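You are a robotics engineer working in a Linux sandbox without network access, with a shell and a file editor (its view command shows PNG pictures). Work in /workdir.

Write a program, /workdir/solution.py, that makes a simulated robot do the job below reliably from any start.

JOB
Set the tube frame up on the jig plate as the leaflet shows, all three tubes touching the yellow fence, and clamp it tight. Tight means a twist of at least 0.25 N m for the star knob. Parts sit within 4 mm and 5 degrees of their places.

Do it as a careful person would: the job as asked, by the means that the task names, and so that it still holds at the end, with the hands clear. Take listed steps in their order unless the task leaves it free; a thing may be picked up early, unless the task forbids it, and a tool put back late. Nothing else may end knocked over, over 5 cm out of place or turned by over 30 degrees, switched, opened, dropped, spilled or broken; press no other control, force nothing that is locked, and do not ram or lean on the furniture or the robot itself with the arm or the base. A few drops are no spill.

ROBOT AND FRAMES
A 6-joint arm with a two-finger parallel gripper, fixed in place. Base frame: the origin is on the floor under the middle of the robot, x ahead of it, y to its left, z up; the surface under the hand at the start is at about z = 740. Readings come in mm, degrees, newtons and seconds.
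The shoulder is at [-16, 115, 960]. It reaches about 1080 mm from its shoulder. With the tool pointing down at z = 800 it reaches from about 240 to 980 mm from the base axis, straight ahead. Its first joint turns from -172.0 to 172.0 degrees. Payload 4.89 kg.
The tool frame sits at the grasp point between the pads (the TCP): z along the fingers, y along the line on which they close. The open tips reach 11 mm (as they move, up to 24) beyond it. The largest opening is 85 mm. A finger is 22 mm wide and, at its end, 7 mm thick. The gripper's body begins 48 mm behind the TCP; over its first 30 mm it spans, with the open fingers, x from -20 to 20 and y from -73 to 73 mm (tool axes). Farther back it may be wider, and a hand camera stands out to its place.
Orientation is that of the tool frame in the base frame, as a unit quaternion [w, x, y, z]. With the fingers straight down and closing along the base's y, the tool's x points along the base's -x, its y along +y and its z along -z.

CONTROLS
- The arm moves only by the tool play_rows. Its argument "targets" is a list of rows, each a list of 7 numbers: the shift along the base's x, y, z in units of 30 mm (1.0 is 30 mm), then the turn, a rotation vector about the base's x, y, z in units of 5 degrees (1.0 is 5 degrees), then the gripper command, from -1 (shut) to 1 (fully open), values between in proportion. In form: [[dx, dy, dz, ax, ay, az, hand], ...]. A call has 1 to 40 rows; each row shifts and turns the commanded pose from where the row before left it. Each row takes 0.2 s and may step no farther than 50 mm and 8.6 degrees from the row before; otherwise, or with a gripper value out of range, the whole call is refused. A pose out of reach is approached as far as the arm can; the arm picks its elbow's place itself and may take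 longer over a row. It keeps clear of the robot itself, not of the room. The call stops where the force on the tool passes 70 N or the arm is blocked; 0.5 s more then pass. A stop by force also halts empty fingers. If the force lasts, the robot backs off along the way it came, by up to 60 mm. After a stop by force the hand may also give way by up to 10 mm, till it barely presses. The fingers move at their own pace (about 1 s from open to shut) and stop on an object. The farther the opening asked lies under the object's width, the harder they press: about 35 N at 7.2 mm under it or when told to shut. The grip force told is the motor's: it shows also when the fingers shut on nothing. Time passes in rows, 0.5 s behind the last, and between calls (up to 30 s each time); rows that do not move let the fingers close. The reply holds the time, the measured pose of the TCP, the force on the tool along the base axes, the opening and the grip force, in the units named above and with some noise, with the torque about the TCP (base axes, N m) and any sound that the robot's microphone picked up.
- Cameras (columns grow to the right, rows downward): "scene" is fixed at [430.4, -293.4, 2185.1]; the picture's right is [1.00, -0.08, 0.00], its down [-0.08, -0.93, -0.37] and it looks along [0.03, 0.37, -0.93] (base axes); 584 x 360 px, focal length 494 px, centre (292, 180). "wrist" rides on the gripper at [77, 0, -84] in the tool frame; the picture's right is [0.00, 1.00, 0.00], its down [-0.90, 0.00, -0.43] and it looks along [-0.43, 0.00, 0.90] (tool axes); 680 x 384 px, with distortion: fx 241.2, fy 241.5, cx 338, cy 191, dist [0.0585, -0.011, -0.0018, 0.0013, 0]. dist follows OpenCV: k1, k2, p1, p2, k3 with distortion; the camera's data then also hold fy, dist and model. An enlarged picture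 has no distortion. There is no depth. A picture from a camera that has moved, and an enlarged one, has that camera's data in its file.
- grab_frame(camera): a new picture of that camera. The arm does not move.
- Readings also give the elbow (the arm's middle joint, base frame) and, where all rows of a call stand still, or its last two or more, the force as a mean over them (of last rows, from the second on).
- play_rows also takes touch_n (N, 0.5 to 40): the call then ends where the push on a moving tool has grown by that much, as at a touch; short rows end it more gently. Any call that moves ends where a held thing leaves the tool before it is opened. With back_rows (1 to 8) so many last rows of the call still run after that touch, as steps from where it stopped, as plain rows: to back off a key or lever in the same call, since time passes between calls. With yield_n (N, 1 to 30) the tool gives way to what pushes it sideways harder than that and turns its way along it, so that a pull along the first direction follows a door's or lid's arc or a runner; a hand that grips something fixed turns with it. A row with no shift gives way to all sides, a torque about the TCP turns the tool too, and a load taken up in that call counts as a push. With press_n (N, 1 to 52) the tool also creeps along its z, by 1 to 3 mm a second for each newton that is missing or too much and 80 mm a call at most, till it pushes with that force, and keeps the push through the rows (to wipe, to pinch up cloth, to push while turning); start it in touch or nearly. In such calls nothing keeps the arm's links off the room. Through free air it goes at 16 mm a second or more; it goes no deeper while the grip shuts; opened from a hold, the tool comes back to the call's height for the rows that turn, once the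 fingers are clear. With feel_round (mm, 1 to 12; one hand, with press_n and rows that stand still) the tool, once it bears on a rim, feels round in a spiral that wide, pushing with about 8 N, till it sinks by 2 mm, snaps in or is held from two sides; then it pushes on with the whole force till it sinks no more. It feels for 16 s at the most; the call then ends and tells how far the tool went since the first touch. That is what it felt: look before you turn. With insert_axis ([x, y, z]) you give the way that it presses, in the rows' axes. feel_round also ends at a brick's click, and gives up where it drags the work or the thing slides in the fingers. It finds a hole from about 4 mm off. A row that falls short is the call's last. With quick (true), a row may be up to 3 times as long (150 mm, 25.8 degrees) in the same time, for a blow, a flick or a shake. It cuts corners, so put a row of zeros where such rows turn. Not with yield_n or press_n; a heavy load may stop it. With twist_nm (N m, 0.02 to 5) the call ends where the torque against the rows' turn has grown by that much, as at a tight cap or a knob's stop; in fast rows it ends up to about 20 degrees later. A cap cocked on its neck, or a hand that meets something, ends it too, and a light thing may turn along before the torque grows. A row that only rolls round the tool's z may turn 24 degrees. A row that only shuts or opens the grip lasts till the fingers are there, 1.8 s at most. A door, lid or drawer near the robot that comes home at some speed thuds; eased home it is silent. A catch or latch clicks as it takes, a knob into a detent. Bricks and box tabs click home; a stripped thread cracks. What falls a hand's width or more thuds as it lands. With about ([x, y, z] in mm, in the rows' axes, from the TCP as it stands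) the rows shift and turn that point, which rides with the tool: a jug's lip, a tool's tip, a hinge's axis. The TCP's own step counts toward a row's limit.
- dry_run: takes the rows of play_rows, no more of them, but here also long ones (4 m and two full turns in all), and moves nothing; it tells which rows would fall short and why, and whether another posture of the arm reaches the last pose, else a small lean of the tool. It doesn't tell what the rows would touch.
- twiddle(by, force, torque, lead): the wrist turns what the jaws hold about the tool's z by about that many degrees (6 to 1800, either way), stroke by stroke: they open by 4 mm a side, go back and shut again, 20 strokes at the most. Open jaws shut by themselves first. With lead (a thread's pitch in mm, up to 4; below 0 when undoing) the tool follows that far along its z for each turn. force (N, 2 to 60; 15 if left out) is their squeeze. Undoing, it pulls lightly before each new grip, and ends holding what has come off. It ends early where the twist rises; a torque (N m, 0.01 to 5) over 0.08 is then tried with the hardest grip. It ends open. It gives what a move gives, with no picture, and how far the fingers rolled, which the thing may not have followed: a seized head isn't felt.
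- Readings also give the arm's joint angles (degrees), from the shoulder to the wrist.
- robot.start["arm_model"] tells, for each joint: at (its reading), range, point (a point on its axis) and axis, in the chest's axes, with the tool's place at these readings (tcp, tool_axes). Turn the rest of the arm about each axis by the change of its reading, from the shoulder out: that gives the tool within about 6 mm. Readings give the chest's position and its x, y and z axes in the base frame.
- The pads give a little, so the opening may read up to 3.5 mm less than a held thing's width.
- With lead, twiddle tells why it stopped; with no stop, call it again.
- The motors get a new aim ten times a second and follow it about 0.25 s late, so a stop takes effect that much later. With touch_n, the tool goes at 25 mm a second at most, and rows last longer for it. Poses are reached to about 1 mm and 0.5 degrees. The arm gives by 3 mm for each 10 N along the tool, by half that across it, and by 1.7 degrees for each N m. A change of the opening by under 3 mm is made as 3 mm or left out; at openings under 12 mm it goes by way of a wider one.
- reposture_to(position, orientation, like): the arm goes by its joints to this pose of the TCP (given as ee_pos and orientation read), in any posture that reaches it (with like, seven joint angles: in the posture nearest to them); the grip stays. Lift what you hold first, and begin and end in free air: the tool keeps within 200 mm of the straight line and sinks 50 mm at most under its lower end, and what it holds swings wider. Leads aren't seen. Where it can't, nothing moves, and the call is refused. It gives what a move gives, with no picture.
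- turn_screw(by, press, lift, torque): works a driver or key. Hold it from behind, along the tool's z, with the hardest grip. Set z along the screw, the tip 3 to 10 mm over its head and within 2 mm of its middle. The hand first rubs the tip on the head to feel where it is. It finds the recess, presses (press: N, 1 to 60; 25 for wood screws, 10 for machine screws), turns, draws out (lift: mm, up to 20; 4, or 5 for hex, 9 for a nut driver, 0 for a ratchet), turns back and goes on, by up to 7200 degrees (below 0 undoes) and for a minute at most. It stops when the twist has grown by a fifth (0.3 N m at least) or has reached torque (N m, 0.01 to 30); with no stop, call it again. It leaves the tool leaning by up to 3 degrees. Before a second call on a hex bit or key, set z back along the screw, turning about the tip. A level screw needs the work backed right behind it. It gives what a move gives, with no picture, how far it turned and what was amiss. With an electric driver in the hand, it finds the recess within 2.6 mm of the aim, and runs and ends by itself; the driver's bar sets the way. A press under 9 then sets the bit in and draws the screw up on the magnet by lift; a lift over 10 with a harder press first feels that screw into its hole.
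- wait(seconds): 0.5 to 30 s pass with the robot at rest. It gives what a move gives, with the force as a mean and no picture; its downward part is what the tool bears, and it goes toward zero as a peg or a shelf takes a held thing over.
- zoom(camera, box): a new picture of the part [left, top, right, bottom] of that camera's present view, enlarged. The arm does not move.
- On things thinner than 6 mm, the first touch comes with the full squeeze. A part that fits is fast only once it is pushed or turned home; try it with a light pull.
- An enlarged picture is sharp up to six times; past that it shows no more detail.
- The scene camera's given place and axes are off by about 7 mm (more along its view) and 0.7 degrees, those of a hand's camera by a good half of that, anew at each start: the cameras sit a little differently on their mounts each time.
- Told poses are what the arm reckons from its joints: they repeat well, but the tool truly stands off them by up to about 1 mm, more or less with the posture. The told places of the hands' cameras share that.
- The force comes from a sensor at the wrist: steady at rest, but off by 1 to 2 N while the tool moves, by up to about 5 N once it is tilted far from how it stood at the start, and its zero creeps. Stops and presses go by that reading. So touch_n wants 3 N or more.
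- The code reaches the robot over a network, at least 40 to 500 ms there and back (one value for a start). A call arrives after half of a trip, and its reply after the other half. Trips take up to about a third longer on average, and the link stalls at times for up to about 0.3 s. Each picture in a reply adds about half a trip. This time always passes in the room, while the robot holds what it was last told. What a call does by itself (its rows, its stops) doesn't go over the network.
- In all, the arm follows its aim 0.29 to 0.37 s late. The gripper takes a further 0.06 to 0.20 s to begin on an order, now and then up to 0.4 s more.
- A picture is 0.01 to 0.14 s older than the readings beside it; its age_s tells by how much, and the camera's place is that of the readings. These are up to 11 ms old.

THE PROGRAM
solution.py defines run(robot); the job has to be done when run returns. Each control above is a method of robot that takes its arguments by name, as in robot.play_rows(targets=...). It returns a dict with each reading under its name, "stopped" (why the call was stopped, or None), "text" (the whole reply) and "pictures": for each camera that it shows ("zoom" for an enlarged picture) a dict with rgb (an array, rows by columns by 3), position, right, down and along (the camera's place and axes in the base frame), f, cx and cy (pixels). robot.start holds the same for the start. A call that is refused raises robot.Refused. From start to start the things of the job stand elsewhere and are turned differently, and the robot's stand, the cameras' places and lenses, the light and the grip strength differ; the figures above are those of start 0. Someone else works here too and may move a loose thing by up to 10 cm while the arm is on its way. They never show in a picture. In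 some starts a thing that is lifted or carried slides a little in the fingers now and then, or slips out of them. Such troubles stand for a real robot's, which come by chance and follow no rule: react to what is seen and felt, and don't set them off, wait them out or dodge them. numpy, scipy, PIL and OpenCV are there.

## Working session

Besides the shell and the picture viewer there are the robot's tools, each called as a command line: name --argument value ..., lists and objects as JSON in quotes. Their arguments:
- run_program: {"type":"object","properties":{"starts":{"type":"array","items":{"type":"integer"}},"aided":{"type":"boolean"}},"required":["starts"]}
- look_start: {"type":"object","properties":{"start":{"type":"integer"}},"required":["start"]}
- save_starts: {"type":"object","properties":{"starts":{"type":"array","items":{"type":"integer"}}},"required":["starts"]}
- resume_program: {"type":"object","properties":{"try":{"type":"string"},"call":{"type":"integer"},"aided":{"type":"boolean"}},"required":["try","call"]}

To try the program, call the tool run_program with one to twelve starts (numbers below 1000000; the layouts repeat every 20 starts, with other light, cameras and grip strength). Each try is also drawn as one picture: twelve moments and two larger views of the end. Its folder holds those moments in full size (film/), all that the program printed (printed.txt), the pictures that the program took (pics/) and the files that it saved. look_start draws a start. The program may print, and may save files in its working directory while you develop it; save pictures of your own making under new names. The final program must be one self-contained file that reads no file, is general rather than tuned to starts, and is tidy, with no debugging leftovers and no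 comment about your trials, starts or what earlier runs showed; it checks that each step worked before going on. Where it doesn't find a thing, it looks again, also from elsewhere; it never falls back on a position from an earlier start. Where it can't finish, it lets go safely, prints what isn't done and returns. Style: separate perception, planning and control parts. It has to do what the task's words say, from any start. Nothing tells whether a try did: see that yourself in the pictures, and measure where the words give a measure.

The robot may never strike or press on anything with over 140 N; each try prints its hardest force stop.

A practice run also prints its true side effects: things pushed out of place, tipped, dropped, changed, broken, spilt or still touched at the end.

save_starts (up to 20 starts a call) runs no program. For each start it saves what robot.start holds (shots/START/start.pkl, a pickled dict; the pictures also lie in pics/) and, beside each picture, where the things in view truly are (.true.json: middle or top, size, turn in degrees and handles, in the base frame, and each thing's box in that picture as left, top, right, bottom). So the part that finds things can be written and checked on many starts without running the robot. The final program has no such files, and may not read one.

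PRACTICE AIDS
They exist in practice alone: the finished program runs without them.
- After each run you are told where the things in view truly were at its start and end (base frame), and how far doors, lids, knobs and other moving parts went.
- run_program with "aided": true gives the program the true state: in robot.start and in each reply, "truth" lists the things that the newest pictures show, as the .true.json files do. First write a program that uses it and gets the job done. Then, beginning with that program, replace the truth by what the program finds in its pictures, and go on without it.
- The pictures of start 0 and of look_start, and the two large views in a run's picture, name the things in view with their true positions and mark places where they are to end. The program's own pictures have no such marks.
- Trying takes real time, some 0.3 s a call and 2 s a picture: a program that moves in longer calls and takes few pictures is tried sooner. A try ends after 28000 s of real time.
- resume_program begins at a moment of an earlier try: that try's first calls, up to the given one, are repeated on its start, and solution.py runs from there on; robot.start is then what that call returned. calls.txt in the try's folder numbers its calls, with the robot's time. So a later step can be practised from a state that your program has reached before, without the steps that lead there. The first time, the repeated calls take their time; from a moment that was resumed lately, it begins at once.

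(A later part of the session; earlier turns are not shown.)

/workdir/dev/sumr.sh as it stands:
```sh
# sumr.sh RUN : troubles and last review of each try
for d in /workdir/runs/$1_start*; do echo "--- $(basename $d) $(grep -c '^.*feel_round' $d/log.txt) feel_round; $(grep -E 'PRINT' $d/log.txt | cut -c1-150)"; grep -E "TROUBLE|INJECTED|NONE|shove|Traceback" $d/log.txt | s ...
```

```bash
cd /workdir/dev; sh sumr.sh 022; cut -c1-220 /workdir/runs/022_start62/log.txt | sed -n 1,140p
```

```text
--- 022_start52 2 feel_round; [857] PRINT The frame is set up and clamped.
--- 022_start53 1 feel_round; [970] PRINT The frame is set up and clamped.
[138] inspect NONE for stop pin [290.0, -70.6, 2.0]
[312] TROUBLE in row 4: slip stop pin width 0.0 [-309.6, -101.8, 52.3]
[670] TROUBLE in row 4: slip clamp bar width 0.0 [337.1, 3.4, 39.6]
--- 022_start54 1 feel_round; [789] PRINT The frame is set up and clamped.
--- 022_start55 1 feel_round; [775] PRINT The frame is set up and clamped.
--- 022_start56 2 feel_round; [751] PRINT The frame is set up and clamped.
--- 022_start57 2 feel_round; [851] PRINT The frame is set up and clamped.
[199] TROUBLE in row 4: slip stop pin width 0.0 [267.3, -156.9, 52.6]
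--- 022_start58 1 feel_round; [766] PRINT The frame is set up and clamped.
--- 022_start59 2 feel_round; [836] PRINT The frame is set up and clamped.
--- 022_start60 1 feel_round; [770] PRINT The frame is set up and clamped.
--- 022_start61 2 feel_round; [1073] PRINT The frame is set up and clamped.
[174] TROUBLE in row 4: slip stop pin width 0.0 [407.6, -74.4, 52.4]
[283] TROUBLE in row 4: slip stop pin width 0.0 [198.7, -126.9, 61.4]
[622] shove [25. 26.  0.]
[662] TROUBLE in row 7: slip clamp bar width 0.0 [48.3, 113.0, 90.0]
--- 022_start62 3 feel_round; [1325] PRINT Not done: a stop pin is not in its place; a long tube is not in its place; a long tube is not in its place; a short tube is not in its pl
[215] TROUBLE in row 11: slip stop pin width 0.0 [-2.7, -114.5, 80.4]
[374] inspect NONE for stop pin [-111.0, -149.3, 2.0]
[744] TROUBLE no stop pin is to be seen. | - width 32.9 [-74.3, -98.4, 66.1]
[1106] TROUBLE no stop pin is to be seen. | - width 84.7 [-458.5, -27.2, 321.8]
[1300] TROUBLE no stop pin is to be seen. | - width 84.7 [-459.8, -28.3, 321.1]
--- 022_start63 3 feel_round; [883] PRINT The frame is set up and clamped.
[30] jig [548.2 236.8 764. ] -45.06
[30] == call 17 mounted 0 loose 0 accounted reviewed square
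[52] survey [('st', 0.98), ('st', 0.97), ('lo', 0.96), ('cl', 0.96), ('st', 0.96), ('st', 0.92), ('st', 0.91), ('lo', 0.89), ('sh', 0.84)] missing []
[52] == call 29 mounted 0 loose 9 reviewed square
[86] inspect stop pin [466.1, 57.3, 2.0] yaw 27.0 tilt 0.0 s0.92
[92] confirm [0.5 0.  0. ] 0.4 0.99
[97] confirm [-0.1  0.   0. ] -4.4 0.97
[99] sight [0.  0.  0.3] [ 0. -0.  0.] 0.67
[102] took width 24.8 N 43.2 held [-0.5  0.  14.7] lean 0 open 41.0
[111] sight [ 0.   0.1 -0.4] [ 0. -0.  0.] 0.67
[113] hover [-0.7 -0.4 -0.2] [-0.1 -0.1 -0.1]
[115] sight [ 0.   0.1 -0.6] [-0. -0.  0.] 0.65
[115] lower 12.5
[122] feel_round stopped in row 2: it sank and bears again, or is held from two sides; the commanded pose i
[124] lower 0.4
[127] left stop pin [25.4, 100.6, 12.4] yaw 60.5 tilt 0.6 s1.00
[127] confirm [0.6 1.2 0. ] -7.0 0.98
[127] == call 52 mounted 1 loose 8 reviewed square
[136] review 56 1:[0.2,0.7,-0.4]0.0/0.95
[136] == call 56 mounted 1 loose 8 square
[147] inspect stop pin [336.7, -17.6, 2.0] yaw 42.7 tilt 0.0 s0.98
[152] confirm [0.3 0.  0. ] -2.9 0.99
[158] confirm [0.2 0.  0. ] -3.1 0.98
[160] sight [ 0.   0.  -0.1] [0. 0. 0.] 0.67
[162] took width 24.8 N 42.7 held [-0.4  0.  14.1] lean 0 open 41.0
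[170] sight [ 0.   0.  -0.1] [0. 0. 0.] 0.69
[172] hover [-0.6 -0.3  0.2] [ 0.2  0.1 -0.1]
[174] sight [ 0.   0.  -0.1] [0. 0. 0.] 0.64
[174] lower 12.2
[182] feel_round stopped in row 2: it sank and bears again, or is held from two sides; the commanded pose i
[184] lower 0.1
[187] left stop pin [25.5, -99.1, 12.1] yaw 60.4 tilt 0.6 s1.00
[187] confirm [1.  0.8 0. ] -0.6 0.99
[187] == call 79 mounted 2 loose 7 square
[196] inspect stop pin [142.4, -144.7, 2.0] yaw 43.2 tilt 0.0 s0.96
[202] confirm [0.3 0.1 0. ] 1.7 0.99
[207] confirm [ 0.2 -0.1  0. ] -4.5 0.97
[209] sight [0.  0.  0.1] [0. 0. 0.] 0.71
[212] took width 24.5 N 42.7 held [-0.3 -0.  14.1] lean 0 open 41.0
[215] TROUBLE in row 11: the held thing left the tool; the commanded pose is now the | stop pin width 0.0 [-2.7, -114.5, 80.4] yaw -130.7 tilt 179.8
[215] == call 92 mounted 2 loose 6 square
[217] == call 93 mounted 2 loose 6 accounted reviewed square
[233] tumbled 99 [] missing ['stop pin']
[265] survey [('cl', 0.97), ('lo', 0.96), ('st', 0.95), ('lo', 0.91), ('st', 0.9), ('sh', 0.84)] missing ['stop pin']
[265] == call 111 mounted 2 loose 6 reviewed square
[293] review 115 1:[0.1,0.4,0.1]0.0/0.95 3:[-0.4,0.1,1.2]0.0/0.91
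[293] == call 115 mounted 2 loose 6 accounted square
[311] tumbled 121 [] missing ['stop pin']
[339] survey [('lo', 0.96), ('cl', 0.93), ('st', 0.92), ('st', 0.91), ('lo', 0.9), ('sh', 0.84)] missing ['stop pin']
[339] == call 133 mounted 2 loose 6 square
[374] tumbled 139 ['stop pin [-180.1, -176.1, 2.7] yaw -49.1 tilt 0.4 s0.56'] missing ['stop pin']
[374] inspect NONE for stop pin [-111.0, -149.3, 2.0] yaw 53.5 tilt 0.0 s0.92
[374] == call 139 mounted 1 loose 7 accounted square
[401] tumbled 145 [] missing ['stop pin']
[434] survey [('cl', 0.96), ('st', 0.93), ('lo', 0.89), ('st', 0.86), ('lo', 0.85), ('sh', 0.84), ('st', 0.82)] missing ['stop pin']
[434] == call 157 mounted 1 loose 7 square
[466] tumbled 163 [] missing ['stop pin']
[466] inspect stop pin [24.7, -99.7, 12.0] yaw -134.6 tilt 180.0 s0.94
[485] confirm [ 0.4  0.1 -0. ] 0.7 0.85
[490] confirm [ 0.1 -0.  -0. ] -6.8 0.76
[493] sight [-1.1  0.2  1.1] [0. 0. 0.] 0.57
[495] took width 24.8 N 43.0 held [ 0.6  0.  25.3] lean 135 open 41.0
[507] left stop pin [289.1, -99.4, -10.5] yaw -44.8 tilt 90.0 s1.00
[507] == call 175 mounted 1 loose 7 reviewed square
[516] review 179 1:[-0.1,0.1,0.5]0.0/0.97
[516] == call 179 mounted 1 loose 7 accounted square
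[534] tumbled 185 [] missing ['stop pin']
[563] survey [('lo', 0.95), ('st', 0.95), ('cl', 0.95), ('st', 0.94), ('st', 0.93), ('lo', 0.88), ('sh', 0.84)] missing ['stop pin']
[563] == call 197 mounted 1 loose 7 square
[598] tumbled 203 [] missing ['stop pin']
[598] inspect stop pin [-180.4, -176.3, 2.0] yaw 41.9 tilt 0.0 s0.97
[610] confirm [-0.1  0.5  0. ] 2.2 0.97
[616] confirm [ 0.3 -0.2 -0. ] 12.6 0.93
[618] sight [ 0.   0.1 -0.2] [-0. -0. -0.] 0.66
[620] took width 24.8 N 42.8 held [-0.1  0.  16.4] lean 12 open 41.0
[627] sight [ 0.1  0.1 -0.3] [-0. -0.  0.] 0.66
[629] hover [-0.   0.5  0.3] [-0.  -0.1 -0.1]
[632] lower 0.5
[635] left stop pin [25.4, -99.3, 12.5] yaw 14.7 tilt 0.2 s1.00
[635] confirm [0.6 0.8 0. ] 1.9 0.99
[635] == call 219 mounted 2 loose 6 square
[652] tumbled 225 [] missing ['stop pin']
[652] inspect stop pin [288.6, -98.6, -11.5] yaw -133.2 tilt 90.0 s0.95
[661] confirm [1.1 0.1 0. ] 0.3 0.97
[666] confirm [-0.1  0.   0. ] 1.5 0.83
[669] sight [-0.   0.2 -0. ] [ 0.  -0.   0.1] 0.78
[672] took width 24.5 N 43.0 held [-0.4  0.  20. ] lean 52 open 41.0
[684] left stop pin [290.0, -98.9, 1.2] yaw -150.2 tilt 0.1 s1.00
[684] == call 237 mounted 2 loose 6 square
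[700] tumbled 243 [] missing ['stop pin']
[700] inspect stop pin [289.5, -98.5, 2.0] yaw 46.3 tilt 0.0 s0.96
[708] confirm [-0.  -0.1  0. ] 0.1 1.0
[714] confirm [ 0.5 -0.1  0. ] 0.8 0.98
[716] sight [0. 0. 1.] [0. 0. 0.] 0.73
[718] took width 24.5 N 42.0 held [-0.5  0.  14.2] lean 0 open 41.0
[726] sight [ 0.   0.1 -0.6] [0. 0. 0.] 0.68
[729] hover [-0.6  0.3  0. ] [ 0.  -0.1  0.1]
[730] sight [ 0.   0.1 -0. ] [0. 0. 0.] 0.65
[730] lower 13.1
[739] feel_round stopped in row 2: it sank and bears again, or is held from two sides; the commanded pose i
[740] lower 0.3
[744] left stop pin [-74.2, -98.5, 12.3] yaw 75.8 tilt 0.8 s1.00
[744] confirm [0.8 0.5 0. ] 0.6 1.0
[744] == call 262 mounted 3 loose 5 square
[744] TROUBLE no stop pin is to be seen. | - width 32.9 [-74.3, -98.4, 66.1] yaw -119.2 tilt 179.2
[744] == call 262 mounted 3 loose 5 square
[748] == call 264 mounted 3 loose 5 accounted reviewed square
[764] tumbled 270 [] missing ['stop pin']
[793] survey [('cl', 0.96), ('st', 0.92), ('lo', 0.88), ('lo', 0.87), ('sh', 0.84)] missing ['stop pin']
[825] tumbled 288 [] missing ['stop pin']
[854] survey [('lo', 0.82), ('lo', 0.98), ('cl', 0.92), ('st', 0.88), ('sh', 0.83)] missing ['stop pin']
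[881] tumbled 306 [] missing ['stop pin']
[911] survey [('cl', 0.96), ('st', 0.92), ('lo', 0.91), ('sh', 0.88), ('lo', 0.88)] missing ['stop pin']
[911] == call 318 mounted 3 loose 5 reviewed square
[937] review 322 1:[0.1,0.4,-0.1]0.0/0.96 3:[-0.2,0.4,0.8]0.0/0.93 2:[0.2,0.2,0.3]0.0/0.93
[937] == call 322 mounted 3 loose 5 accounted square
[955] tumbled 328 [] missing ['stop pin']
[982] survey [('cl', 0.95), ('lo', 0.95), ('lo', 0.92), ('st', 0.92), ('sh', 0.84)] missing ['stop pin']
[1016] tumbled 346 [] missing ['stop pin']
[1044] survey [('lo', 0.83), ('cl', 0.98), ('lo', 0.98), ('st', 0.9), ('sh', 0.83)] missing ['stop pin']
[1076] tumbled 364 [] missing ['stop pin']
[1106] survey [('cl', 0.97), ('st', 0.95), ('lo', 0.93), ('sh', 0.88), ('lo', 0.87)] missing ['stop pin']
[1106] == call 376 mounted 3 loose 5 square
[1106] TROUBLE no stop pin is to be seen. | - width 84.7 [-458.5, -27.2, 321.8] yaw -90.1 tilt 158.0
[1106] == call 376 mounted 3 loose 5 square
[1127] == call 378 mounted 3 loose 5 accounted square
[1144] tumbled 384 [] missing ['stop pin']
[1175] survey [('lo', 0.94), ('cl', 0.94), ('st', 0.93), ('lo', 0.9), ('sh', 0.84)] missing ['stop pin']
[1207] tumbled 402 [] missing ['stop pin']
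[1236] survey [('lo', 0.84), ('cl', 0.98), ('lo', 0.97), ('st', 0.88), ('sh', 0.83)] missing ['stop pin']
[1271] tumbled 420 [] missing ['stop pin']
[1300] survey [('cl', 0.98), ('sh', 0.92), ('st', 0.91), ('lo', 0.9), ('lo', 0.88)] missing ['stop pin']
[1300] == call 432 mounted 3 loose 5 square
[1300] TROUBLE no stop pin is to be seen. | - width 84.7 [-459.8, -28.3, 321.1] yaw -90.0 tilt 157.9
[1325] PRINT Not done: a stop pin is not in its place; a long tube is not in its place; a long tube is not in its place; a short tube is not in its place; a clamp bar is not in its place; a star knob is not in its place;
```

View /workdir/runs/022_start62/film.png

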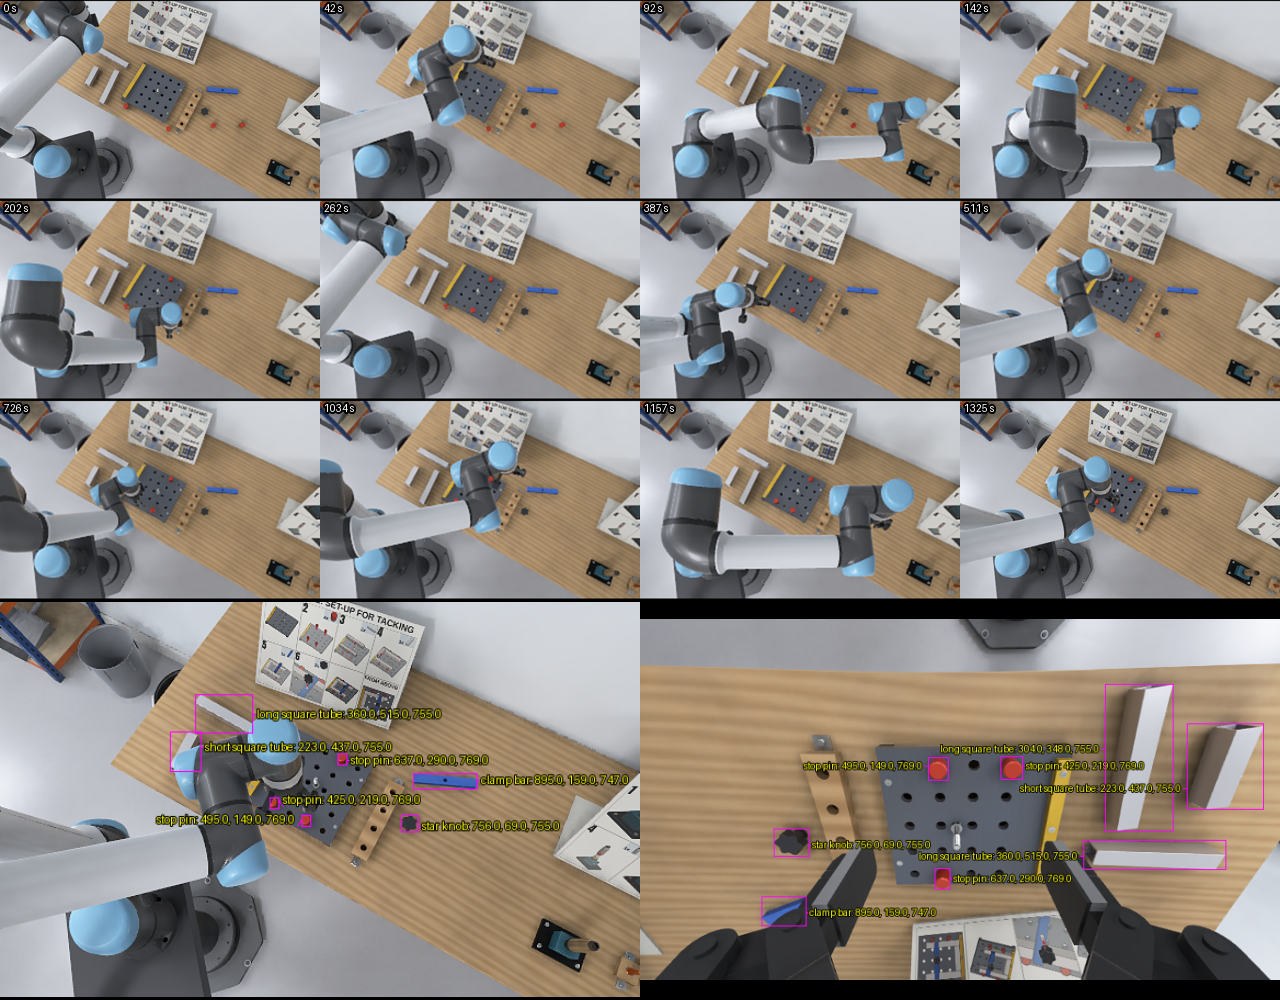

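```bash
cd /workdir/dev; cat p3_plan.py p3b_plan.py
```

```text
# ======================================================================================
# Planning: the arm's reach
# ======================================================================================

class Reach:
    """Which tool poses the arm can take, from the link lengths in its model."""

    def __init__(self, start):
        model = start["arm_model"]
        chest = Pose(np.array(start["chest position"], float), np.array(start["chest axes"], float).T)
        points, axes = np.array(model["point"], float), np.array(model["axis"], float)
        crossing = points[6] + axes[6] * ((points[5] - points[6]) @ axes[6])

        def across(vector):
            return float(np.linalg.norm(np.cross(vector, axes[1])))

        self.shoulder = chest.apply([points[0][0], points[0][1], points[1][2]])
        self.arm_length = across(points[3] - points[1]) + across(points[4] - points[3])
        self.side_offset = float((crossing - points[0]) @ axes[1])
        self.wrist_length = across(crossing - points[4])
        self.hand_length = float(np.linalg.norm(model["tcp"] - crossing))

    def wrist(self, pose):
        """The first joint's angle and the centres of the three wrist housings, from the hand back."""
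        last = pose.p - pose.R[:, 2] * self.hand_length
        out = last - self.shoulder
        base = bearing(out) - np.degrees(np.arcsin(np.clip(self.side_offset / np.hypot(out[0], out[1]), -1, 1)))
        sideways = heading(base + 90)
        link = np.cross(pose.R[:, 2], sideways)
        middle = last - link / max(np.linalg.norm(link), 1e-6) * self.wrist_length
        return base, np.array([last, middle, middle - sideways * self.side_offset])

    def allows(self, pose, spare=14.0):
        base, (last, middle, first) = self.wrist(pose)
        stretch = np.linalg.norm(first - self.shoulder)
        roll = np.degrees(np.arccos(np.clip(pose.R[:, 0] @ (middle - last) / self.wrist_length, -1, 1)))
        return (230 < stretch < self.arm_length - spare and roll < 165
                and abs(pose.R[:, 2] @ heading(base + 90)) < 0.85 and abs(self.yaw(pose) - base) < 165)

    def yaw(self, pose):
        """The tool's yaw, counted from the middle of the last joint's range."""
        base, _ = self.wrist(pose)
        return base + wrap(bearing(pose.R[:, 1]) - 90 - base)

    def between(self, start, goal, stride, swing):
        """Even steps from one pose to another that turn the wrist the way on which it has room."""
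        yaws = [self.yaw(pose) for pose in (start, goal)]
        rests = [turn(UP, -yaw) @ pose.R for yaw, pose in zip(yaws, (start, goal))]
        tilt, spin, shift = rotation_vector(rests[1] @ rests[0].T), yaws[1] - yaws[0], goal.p - start.p
        count = int(np.ceil(max(np.linalg.norm(shift) / stride, (abs(spin) + np.linalg.norm(tilt)) / swing, 1)))
        return [Pose(start.p + t * shift, turn(UP, yaws[0] + t * spin) @ rotation(t * tilt) @ rests[0])
                for t in np.linspace(0, 1, count + 1)]


def viewpoint(target, yaw, distance, lean=0.0, slant=12.0):
    """Tool pose whose camera sees the target at this distance, `slant` degrees off the tool's axis."""
    axes = tool_down(yaw, lean)
    sight = np.array([-np.sin(np.radians(slant)), 0.0, np.cos(np.radians(slant))])
    return Pose(target - axes @ (CAMERA_IN_TOOL + distance * sight), axes)


# ======================================================================================
# Planning: grips
# ======================================================================================

LARGEST_OFFSET = {LONG_TUBE: 75, SHORT_TUBE: 45, BAR: 60}
MOUNTING_OFFSET = {LONG_TUBE: 46, SHORT_TUBE: 23, BAR: 16}
TIPPING_BAR = (turn(FORWARD, 50), 14.5)


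@dataclass
class Grip:
    """The part as it sits in the tool frame, and its width between the pads."""
    held: Part
    width: float
    cost: float

    def tool_at(self, pose):
        """Where the tool is when the part has this pose."""
        return pose @ self.held.pose.inverse()


def level_frame(axis):
    """Axes with x along this one and y level."""
    return turn(UP, bearing(axis)) @ turn(LEFT, angle_between(axis, UP) - 90)


@dataclass
class Pinch:
    """A way to set the pads against a part: they close along the frame's y, and its z points up.

    The part reaches `half` below the frame.  The tool may be shifted along x by one of `offsets`,
    and leant about y by one of `leans`.
    """
    frame: Pose
    width: float
    half: float
    offsets: tuple = (0.0,)
    leans: tuple = (0, -12, 12, -24, 24, -36, 45, -45)
    least_depth: float = 5.0
    cost: float = 0.0


def beam_pinches(part):
    _, width, height = part.shape.size
    pose = part.pose
    on_side = part.tilt > 45 and abs(pose.R[2, 1]) > abs(pose.R[2, 2])
    axes = pose.R @ turn(FORWARD, -90 * np.sign(pose.R[2, 1]) * on_side)
    width, height = (height, width) if on_side else (width, height)
    return [Pinch(Pose(pose.p, axes @ turn(UP, yaw)), width, height / 2,
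                  LARGEST_OFFSET[part.shape] * np.linspace(-1, 1, 13), least_depth=7.9 - height / 2) for yaw in (0, 180)]


def standing_pinches(part):
    """For a pin or the knob that stands on either end."""
    _, width, height = part.shape.size
    axes = part.pose.R @ turn(LEFT, 180 * (part.tilt > 90))
    return [Pinch(Pose(part.pose.p, axes @ turn(UP, yaw)), width, height / 2, least_depth=7.9 - height / 2)
            for yaw in range(0, 360, 60 if part.shape is KNOB else 15)]


def lying_pinches(part):
    """For a pin or the knob on its side: square across it or, where there is no room for that, in any direction."""
    length, width, _ = part.shape.size
    axes, points = level_frame(part.pose.R[:, 2]), part.points()
    found = [Pinch(Pose(part.pose.p, axes @ turn(UP, yaw)), length, width / 2, np.array((0, 2, 4, 8, -4)) * heading(yaw)[0],
                   (0, 45, -45, 52, -52, 38, -38, 25, -25)) for yaw in (0, 180)]
    for skew, offset in product((angle for angle in range(0, 360, 15) if angle % 180), (0, -7, 7)):
        frame = Pose.flat(part.pose.p, bearing(axes[:, 0]) + skew)
        x, y, z = frame.local(points).T
        y = y[np.abs(x - offset) < 11]
        found.append(Pinch(frame @ Pose.flat([0, (y.min() + y.max()) / 2, 0]), np.ptp(y), -z.min(), (offset,),
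                           (0, 20, -20, 40, -40), cost=2 + 3 * abs(heading(2 * skew)[1])))
    return found


def grips(part):
    """The ways to take a part between the pads, cheapest first."""
    pinches = beam_pinches if not part.shape.is_round else lying_pinches if 45 < part.tilt < 135 else standing_pinches
    found = []
    for pinch in pinches(part):
        depths = np.arange(pinch.half - 2.5, pinch.least_depth, -3.0)
        for lean, depth, offset in product(pinch.leans, depths, pinch.offsets):
            axes = tool_down(0, lean)
            bite = (depth - 11 * abs(axes[2, 0])) / -axes[2, 2]
            tool = pinch.frame @ Pose(offset * FORWARD + axes[:, 2] * (bite - tip_reach(pinch.width)), axes)
            if tool.R[2, 2] < -0.55:
                cost = (pinch.cost + 0.12 * (depths[0] - depth) + 0.04 * (abs(lean) + angle_between(tool.R[:, 2], -UP))
                        + 0.04 * abs(offset) + 0.3 * (offset > 0) + 4 * abs(tool.R[2, 1]))
                found.append(Grip(Part(part.shape, tool.inverse() @ part.pose), pinch.width, cost))
    return sorted(found, key=lambda grip: grip.cost)


def way_out(tool):
    """The direction, as near to straight up as may be, in which the pads slide off what is between them."""
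    way = UP - tool.R[:, 1] * tool.R[2, 1]
    return way / np.linalg.norm(way)


def better_rests(part):
    """The ways of resting from the proper one down to the part's own."""
    rests = part.shape.rests
    own = int(np.argmin([abs(axes[2, 2] - part.pose.R[2, 2]) for axes, _ in rests]))
    return rests[:own] + [TIPPING_BAR] * (part.shape is BAR and own > 0) + [rests[own]]


def equivalents(shape, pose):
    """The poses that differ from this one only by the part's own symmetry."""
    return [Pose(pose.p, pose.R @ turn(UP, angle)) for angle in range(0, 360, 15 if shape.is_round else 180)]


# ======================================================================================
# Planning: places and ways
# ======================================================================================

PALM_POINTS = np.concatenate([solid.skin(14.0) for solid in palm_solids()])
WRIST_RADIUS = 70.0
LEAST_GAP = 1.4
RELEASE, SHOVE_GAP = 8.0, 6.0
ROUND_CARRY_HEIGHT, CARRY_HEIGHT, TRAVEL_HEIGHT = 38.0, 46.0, 90.0


@lru_cache(maxsize=None)
def finger_points(opening, spacing=4.0):
    return np.concatenate([solid.skin(spacing) for solid in finger_solids(opening)])


@dataclass
class Transfer:
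    """Take a part with this grip, the fingers `opening` apart before they shut, and bring it to `goal`.

    The goal is the place of `step` or, without a step, on the open table.
    """
    part: Part
    grip: Grip
    opening: float
    goal: Pose
    cost: float
    step: Step = None

    @property
    def pick(self):
        return self.grip.tool_at(self.part.pose)


@dataclass
class Shove:
    """Push a part along: the shut fingers go down at `start` and move by `shift`."""
    part: Part
    start: Pose
    shift: np.ndarray


class Planner:
    """Chooses tool poses that the arm can take and at which the hand touches nothing."""

    def __init__(self, bench, reach):
        self.bench, self.reach = bench, reach
        self.failed_picks = []

    def room(self, tool, opening, but=None, load=None, spacing=4.0):
        """The least gap between the hand, with its load, and the things on the table."""
        near = [solid for solid in self.bench.solids(but) if solid.distance(tool.p) < 240]
        points = tool.apply(finger_points(round(opening), spacing))
        if load:
            points = np.concatenate([points, tool.apply(load.points())])
        palm = tool.apply(PALM_POINTS)
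        if min(points[:, 2].min(), palm[:, 2].min() - 8) < self.bench.table_z + LEAST_GAP:
            return -1.0
        return min(clearance(points, near).min(), clearance(palm, near).min() - 8,
                   clearance(self.reach.wrist(tool)[1], self.bench.leaflet).min() - WRIST_RADIUS)

    def strain(self, tool):
        """A cost for turning the wrist far from the middle of its range."""
        return abs(self.reach.yaw(tool) - self.reach.wrist(tool)[0]) / 180

    def reaches(self, tool):
        return self.reach.allows(tool) and self.reach.allows(tool.shifted(UP * 40), spare=6.0)

    def failures(self, tool):
        """How often a pick much like this one has failed."""
        return sum(distance(tool, other) < 20 and abs(tool.R[:, 1] @ other.R[:, 1]) > 0.9 for other in self.failed_picks)

    def best_opening(self, part, tool, width):
        """(the gap on either side of the fingers, their opening) for going down round a part."""
        if self.room(tool, width, but=part) < LEAST_GAP:
            return -1.0, width
        return max((min(self.room(tool, width + extra, but=part), extra / 2), width + extra) for extra in (16, 11, 7))

    def best_goal(self, grip, goals, but=None):
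        """(cost, goal) for setting down a part that is held with this grip, or None."""
        most_roll = 0.7 if grip.held.shape is BAR else 0.2
        upward = np.reshape([goal.R[2] for goal in goals], (-1, 3)) @ grip.held.pose.R.T
        tools = [(grip.tool_at(goal), goal) for goal, (_, roll, z) in zip(goals, upward) if z < -0.6 and abs(roll) < most_roll]
        options = [(self.strain(tool) + 3 * (1 + tool.R[2, 2]) + 4 * abs(tool.R[2, 1]), tool, goal) for tool, goal in tools]
        best = None
        for cost, tool, goal in sorted(options, key=lambda option: option[0]):
            if best and cost >= best[0]:
                break
            if self.reaches(tool):
                gap = self.room(tool, grip.width + RELEASE, but=but)
                cost += 0.4 * max(0.0, 3 - gap)
                if gap > LEAST_GAP and not (best and best[0] < cost):
                    best = cost, goal
        return best

    def transfer(self, part, choices, goals):
        """The best of these grips for bringing a part to one of the goals, or None."""
        best = None
        for grip in choices:
            if best and grip.cost >= best.cost:
                break
            tool = grip.tool_at(part.pose)
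            cost = grip.cost + self.strain(tool) + 3 * self.failures(tool)
            if (best and cost >= best.cost) or not self.reaches(tool):
                continue
            gap, opening = self.best_opening(part, tool, grip.width)
            goal = gap > LEAST_GAP and self.best_goal(grip, goals, but=part)
            if goal:
                cost += goal[0] + 0.5 * max(0.0, 6 - gap)
                if not best or cost < best.cost:
                    best = Transfer(part, grip, opening, goal[1], cost)
        return best

    def mounting(self, part, step):
        """The best way to bring a part that lies the right way up straight to its place, or None."""
        def steady(grip):
            held = grip.held.pose
            lean = angle_between(held.R[:, 2], -UP)
            offset = 0.0 if part.shape.is_round else abs((held.p - UP * tip_reach(grip.width)) @ held.R[:, 0])
            return lean < (1 if part.shape is KNOB else 25) and offset <= MOUNTING_OFFSET.get(part.shape, 0.0)

        if part.tilt > 5:
            return None
        goals = equivalents(part.shape, self.bench.jig @ step.place.shifted(step.landing))
        plan = self.transfer(part, filter(steady, grips(part)), goals)
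        return plan and replace(plan, step=step)

    def allows_from(self, part, pose, plan):
        """Whether the plan would find a way if the part lay at this pose."""
        actual, part.pose = part.pose, pose
        possible = bool(plan(part))
        part.pose = actual
        return possible

    def free_places(self, part, rest):
        """Poses on open table in which the part rests in the given way: near to it, and within easy reach."""
        bench, (axes, height) = self.bench, rest
        others = bench.solids(but=part)
        spots = bench.jig.apply([[x, y, height - PLATE_HEIGHT] for x in range(-460, 441, 30) for y in range(-160, 141, 30)])
        spots = spots[(clearance(spots, others) > 55) & (clearance(spots, bench.leaflet) > 100)]
        stretch = np.linalg.norm(spots - self.reach.shoulder, axis=1) / self.reach.arm_length
        effort = np.linalg.norm(spots - part.pose.p, axis=1) + 1500 * np.maximum(stretch - 0.85, 0)
        taken = []
        for spot in spots[np.argsort(effort)]:
            if bench.from_edge(spot) > 85 and all(np.linalg.norm(spot - other) > 50 for other in taken):
                for yaw in range(0, 360, 360 if part.shape.is_round and abs(axes[2, 2]) > 0.5 else 45):
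                    moved = Part(part.shape, Pose(spot, turn(UP, bench.jig.yaw + yaw) @ axes))
                    if clearance(moved.points(), others).min() > 28 and min(map(bench.from_edge, moved.points()[::20])) > 50:
                        taken.append(spot)
                        yield moved.pose

    def goals_at(self, part, places):
        return [goal for pose in places for goal in equivalents(part.shape, pose)]

    def progress(self, part):
        """A move that mounts the part or, if it does not lie the right way up, turns it further that way; or None."""
        rests = better_rests(part)[:-1]
        if rests:
            plans = (self.transfer(part, grips(part), self.goals_at(part, islice(self.free_places(part, rest), 8)))
                     for rest in rests)
        else:
            plans = (self.mounting(part, step) for step in self.bench.open_steps() if step.shape is part.shape)
        return next(filter(None, plans), None)

    def better_places(self, part):
        """Lists of goals on open table, the most useful first: as far the right way up as can be, with a way onward."""
        rests = better_rests(part)
        for rest in rests:
            places = list(islice(self.free_places(part, rest), 40))
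            if rest is rests[-1]:
                onward = (pose for pose in places if self.allows_from(part, pose, self.progress))
                yield self.goals_at(part, islice(onward, 4))
            yield self.goals_at(part, places[:16])

    def relocation(self, part):
        """A way to set the part down on open table, better than it lies now; or None."""
        choices = grips(part)
        return next(filter(None, (self.transfer(part, choices, goals) for goals in self.better_places(part))), None)

    def can_take(self, part):
        picks = ((grip.tool_at(part.pose), grip.width) for grip in grips(part))
        return any(self.reaches(tool) and self.best_opening(part, tool, width)[0] > 3 for tool, width in picks)

    def behind(self, part, way):
        """Poses of the shut fingers from which they can push a part this way: upright, or reaching over it."""
        points, fingers = part.points(), finger_points(0)
        rear = points[points @ way < np.min(points @ way) + 2]
        low = np.append(rear.mean(axis=0)[:2], rear[:, 2].min() + 3)
        for lean, side in product((0, 20, 35), (1, -1)):
            axes = tool_down(bearing(side * way), side * lean)
            tool = Pose(low - UP * np.min(fingers @ axes[2]) - way * (axes[:, 2] @ way) * tip_reach(0), axes)
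            while clearance(tool.apply(fingers), part.solids()).min() < SHOVE_GAP:
                tool = tool.shifted(-way)
            yield tool

    def shove(self, part):
        """A way to push a tube or the bar, lengthwise or sideways, to where it can be taken; or None."""
        if part.shape.is_round:
            return None
        others = self.bench.solids(but=part)
        for length, swing in product(range(30, 260, 20), (0, 180, 90, 270)):
            way = heading(part.pose.yaw + swing)
            lane = np.concatenate([part.points() + way * gone + UP * 4 for gone in np.linspace(0, length, 8)])
            if clearance(lane, others).min() < -1.0 or min(map(self.bench.from_edge, lane[::40])) < 10:
                continue
            for start in sorted(self.behind(part, way), key=lambda tool: self.strain(tool) + 10 * tool.R[2, 2]):
                tools = [start.shifted(way * gone) for gone in np.linspace(0, length + SHOVE_GAP, 8)]
                if all(self.reaches(tool) and self.room(tool, 0, but=part) > LEAST_GAP for tool in tools):
                    if self.allows_from(part, part.pose.shifted(way * length), self.can_take):
                        return Shove(part, start, way * (length + SHOVE_GAP))
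                    break
        return None

    def next_move(self, part, step=None):
        """Mount the part if that can be done, else move it to where and how it is easier to take; or None."""
        return (step and self.mounting(part, step)) or self.relocation(part) or self.shove(part)

    def choose(self, steps):
        """The loose part to handle next on the way to one of these steps, and the step that it is for."""
        parts = [part for part in self.bench.loose if part.shape is steps[0].shape]
        plans = list(filter(None, (self.mounting(part, step) for part in parts for step in steps)))
        if plans:
            best = min(plans, key=lambda plan: plan.cost)
            return best.part, best.step
        neighbours = sorted((other for other in self.bench.loose if other not in parts),
                            key=lambda other: min(clearance(part.points(), other.solids()).min() for part in parts))
        movable = next((part for part in parts if self.next_move(part)), None)
        for other in neighbours[:2] * (not movable):
            if self.is_in_the_way(other, parts) and self.next_move(other):
                return other, None
        return movable or parts[0], steps[0]

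    def is_in_the_way(self, other, parts):
        """Whether one of these parts could be moved if the other were not there."""
        self.bench.loose.remove(other)
        possible = any(self.can_take(part) or self.shove(part) for part in parts)
        self.bench.loose.append(other)
        return possible

    def vantages(self, target, away):
        """Up to three tool poses from which the camera looks at the target along different lines, steepest first."""
        outward = self.reach.wrist(Pose(target, tool_down(0)))[0]
        options = []
        for yaw, lean, slant in product((0, 45, -45, 90, -90), (0, -15, 15, -30, -45), (10, 18)):
            tool = viewpoint(target, outward + yaw, away, lean, slant)
            eye = tool.apply(CAMERA_IN_TOOL)
            sight = (eye - target) / away
            if self.reach.allows(tool) and clearance(np.linspace(target, eye, 20), self.bench.leaflet).min() > 12:
                options.append((angle_between(sight, UP) + abs(yaw) / 9 + abs(lean) / 5, sight, tool))
        chosen = []
        for _, sight, tool in sorted(options, key=lambda option: option[0]):
            if all(angle_between(sight, other) > 22 for other, _ in chosen) and self.room(tool, 85, spacing=12.0) > 20:
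                chosen.append((sight, tool))
                if len(chosen) == 3:
                    break
        return [tool for _, tool in chosen]

    def raised(self, tool, z):
        """The pose at the height z, drawn towards the arm's base if it is out of reach there."""
        tool = tool.shifted(UP * (z - tool.p[2]))
        inward = heading(bearing(self.reach.shoulder - tool.p))
        return next((pose for pose in (tool.shifted(inward * back) for back in range(0, 200, 5))
                     if self.reach.allows(pose, spare=6.0)), tool)

    def clear_height(self, tool, opening, load, margin):
        """The least height, from the pose's own up, at which the hand and its load pass over what is below."""
        lowest = tool.apply(load.points() if load else finger_points(round(opening), 12.0))[:, 2].min()
        height = TRAVEL_HEIGHT if not load else ROUND_CARRY_HEIGHT if load.shape.is_round else CARRY_HEIGHT
        floor = tool.p[2] + max(0.0, self.bench.table_z + height - lowest)
        for z in floor + np.array([0, 8, 16, 24, 32, 42, 54, 70, 90, 120, 160, 220]):
            if self.room(self.raised(tool, z), opening, load=load, spacing=12.0) > margin:
                break
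        return z

    def route(self, start, goal, opening, load=None):
        """Poses of a way through free air that rises as far as the things under it ask."""
        margin = min(12.0, *(self.room(end, opening, load=load, spacing=12.0) - 1.5 for end in (start, goal)))
        hub = self.bench.jig.apply([0, -90, 120])
        for corners in ([start, goal], [start, Pose(hub, start.R), Pose(hub, goal.R), goal]):
            line = [pose for a, b in zip(corners, corners[1:]) for pose in self.reach.between(a, b, 16.0, 6.0)]
            heights = np.array([self.clear_height(pose, opening, load, max(margin, 4.0)) for pose in line])
            apart = np.abs(np.subtract.outer(np.arange(len(line)), np.arange(len(line))))
            way = [self.raised(pose, z) for pose, z in zip(line, np.max(heights - 8.0 * np.maximum(apart - 1, 0), axis=1))]
            if all(self.reach.allows(pose, spare=4.0) for pose in way):
                break
        return (way if load else way[:-1:2] + way[-1:]) + [goal]
```

```bash
cd /workdir/dev; cat p4_arm.py
```

```text
# ======================================================================================
# Control: the arm
# ======================================================================================

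class Trouble(Exception):
    """A step did not work; the message tells what was seen or felt."""


class Impasse(Trouble):
    """A trouble that is likely to stay: no way to go on was found."""


class Arm:
    """Moves the tool along straight lines, works the fingers and takes pictures.

    `pose` is where the tool is, `aim` where it has been told to be.  A stop leaves the aim uncertain;
    it is then learnt again as the mean over the `fixes` at the ends of free moves.
    """

    ROW_SHIFT, ROW_TURN, FULL_OPENING = 30.0, 5.0, 85.0
    WIDE = (113, 0, 567, 256)
    STILL = (NOUGHT, NOUGHT)

    def __init__(self, robot):
        self.robot = robot
        self.reach = Reach(robot.start)
        self.mount = np.zeros(6)
        self.note(robot.start)
        self.aim, self.fixes = self.pose, 1
        self.opening = min(self.width, self.FULL_OPENING)
        self.lens = View(robot.start["pictures"]["wrist"])
        self.lens_in_tool = self.pose.inverse() @ self.lens.told

    def note(self, reply):
        w, x, y, z = reply["orientation"]
        self.pose = Pose(np.array(reply["ee_pos"], float), Rotation.from_quat([x, y, z, w]).as_matrix())
        self.width = float(reply["width"])
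        self.reply = reply

    def call(self, control, **arguments):
        try:
            return getattr(self.robot, control)(**arguments)
        except self.robot.Refused as refusal:
            raise Trouble(f"the robot refused {control}: {refusal}") from refusal

    def play(self, steps, **options):
        """Play (shift, rotation vector) steps; returns why they were stopped, or None."""
        hand = 2 * self.opening / self.FULL_OPENING - 1
        for first in range(0, len(steps), 40):
            batch = steps[first:first + 40]
            rows = [[*(shift / self.ROW_SHIFT).tolist(), *(spin / self.ROW_TURN).tolist(), hand] for shift, spin in batch]
            self.note(self.call("play_rows", targets=rows, **options))
            for shift, spin in batch:
                self.aim = Pose(self.aim.p + shift, rotation(spin) @ self.aim.R)
            if self.reply["stopped"] or "press_n" in options or distance(self.aim, self.pose) > 6:
                self.aim, self.fixes = self.pose, 0
            if self.reply["stopped"]:
                return self.reply["stopped"]
        return None

    def move(self, *goals, stride=40.0, rest=1, **options):
        """Go through the goals in turn; returns why the move was stopped, or None."""
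        steps = []
        for start, goal in zip((self.aim,) + goals, goals):
            poses = self.reach.between(start, goal, stride, 8.0)
            steps += [(b.p - a.p, rotation_vector(b.R @ a.R.T)) for a, b in zip(poses, poses[1:])]
        return self.play(steps + [self.STILL] * rest, **options)

    def go(self, *goals, **options):
        """A move through free air."""
        far = distance(self.aim, goals[-1]) > 5
        stopped = self.move(*goals, **options)
        if stopped:
            raise Trouble(f"a move was cut short ({stopped})")
        if far:
            self.fixes = min(self.fixes + 1, 6)
            self.aim = Pose(self.aim.p + (self.pose.p - self.aim.p) / self.fixes,
                            rotation(rotation_vector(self.pose.R @ self.aim.R.T) / self.fixes) @ self.aim.R)

    def step(self, shift, stride=15.0):
        self.go(self.aim.shifted(shift), stride=stride)

    def feel(self, shift, force=5.0, stride=3.0):
        """Move slowly until something is touched; returns whether it was."""
        stopped = self.move(self.aim.shifted(shift), stride=stride, rest=0, touch_n=force)
        if stopped and "force" not in stopped:
            raise Trouble(f"a move was cut short ({stopped})")
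        return bool(stopped)

    def weigh(self, shift=NOUGHT):
        """Make a small step; returns the force and the torque at rest after it."""
        self.go(self.aim.shifted(shift), rest=4)
        return np.array([self.reply.get("mean force", self.reply["ft_force"]), self.reply["torque"]], float)

    def feel_round(self, radius, force):
        """Press down and circle until what is held drops into its hole."""
        self.play([self.STILL] * 2, press_n=force, feel_round=radius, insert_axis=[0, 0, -1])

    def set_opening(self, opening):
        self.opening = float(np.clip(opening, 0, self.FULL_OPENING))
        self.play([self.STILL] * 2)

    def screw(self, degrees, torque):
        """Turn what is between the fingers down its thread; returns whether the torque was reached."""
        self.note(self.call("twiddle", by=degrees, force=15, torque=torque, lead=THREAD_PITCH))
        self.aim, self.fixes, self.opening = self.pose, 0, self.width
        return "rose to the torque" in (self.reply["stopped"] or "")

    def look_round(self):
        """The whole pictures of both cameras."""
        return [View(self.call("grab_frame", camera=camera)["pictures"][camera]) for camera in ("scene", "wrist")]

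    def look(self, box=WIDE):
        picture = self.call("zoom", camera="wrist", box=[int(v) for v in box])["pictures"]["zoom"]
        hand = finger_solids(self.width) + palm_solids()[:1]
        return View(picture, self.mount, [solid.placed(self.pose) for solid in hand])

    def look_at(self, points, margin=10.0):
        """An enlarged picture of these points and so many mm round them."""
        self.lens.told = self.pose @ self.lens_in_tool
        self.lens.remount(self.mount)
        uv = self.lens.project(points[self.lens.camera.local(points)[:, 2] > 20])
        size = np.array(self.lens.rgb.shape[1::-1], float)
        pad = margin / self.lens.mm_per_pixel(points.mean(axis=0))
        low, high = np.clip(uv.min(axis=0) - pad, 0, size), np.clip(uv.max(axis=0) + pad, 0, size)
        half = size / 2 * np.clip(np.max((high - low) / size), 1 / 5, 0.99)
        middle = np.clip((low + high) / 2, half, size - half)
        return self.look((*(middle - half), *(middle + half)))


# ======================================================================================
# Control: finding the jig
# ======================================================================================

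CALIBRATION_VIEWS = (((0, 0), 0, 340, 0), ((-130, 0), 0, 300, 0), ((130, 0), 0, 300, 0), ((0, 0), -90, 260, 0),
                     ((0, 0), -45, 260, -25), ((0, 0), 45, 260, 18), ((0, 0), 90, 260, 0))


def lookouts(arm):
    """Views in which to seek the jig: those of the start, then new ones from high up over the bench."""
    yield from map(View, arm.robot.start["pictures"].values())
    ahead = bearing(arm.pose.p)
    for swing in (0, -25, -50, -75, 25):
        arm.go(Pose(heading(ahead + swing) * 520 + UP * 1180, tool_down(ahead + swing, -15)), rest=2)
        yield from arm.look_round()


def find_jig(arm):
    """The jig frame to a few mm."""
    arm.step(UP * max(0.0, 1060 - arm.pose.p[2]), stride=40.0)
    for view in lookouts(arm):
        jig = find_jig_roughly(view, TABLE_Z_GUESS + PLATE_HEIGHT)
        if jig and arm.reach.allows(viewpoint(jig.p, jig.yaw + 90, 340)):
            arm.go(viewpoint(jig.p, jig.yaw + 90, 340), rest=2)
            view = arm.look()
            jig = snap_to_holes(view, find_jig_roughly(view, jig.p[2]) or jig)
            if jig:
                return jig
    raise Trouble("the jig plate is not to be seen")


def measure_jig(arm):
    """The exact jig frame; the same pictures tell how the hand camera sits on its mount."""
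    rough = find_jig(arm)
    for nearer in (0, 30):
        sightings = []
        for aim, yaw, away, lean in CALIBRATION_VIEWS:
            arm.go(viewpoint(rough.apply([*aim, 0]), rough.yaw + 90 + yaw, away - nearer, lean), rest=2)
            view = arm.look()
            seen = snap_to_holes(view, rough)
            if seen:
                sightings.append((view, *sight_holes(view, seen)))
        if sum(len(places) >= 6 for _, places, _ in sightings) >= 3:
            jig, mount, error = calibrate(sightings, rough)
            if error < 0.6:
                arm.mount = mount
                return jig
    raise Trouble("the plate's holes do not show well enough to measure the jig")
```

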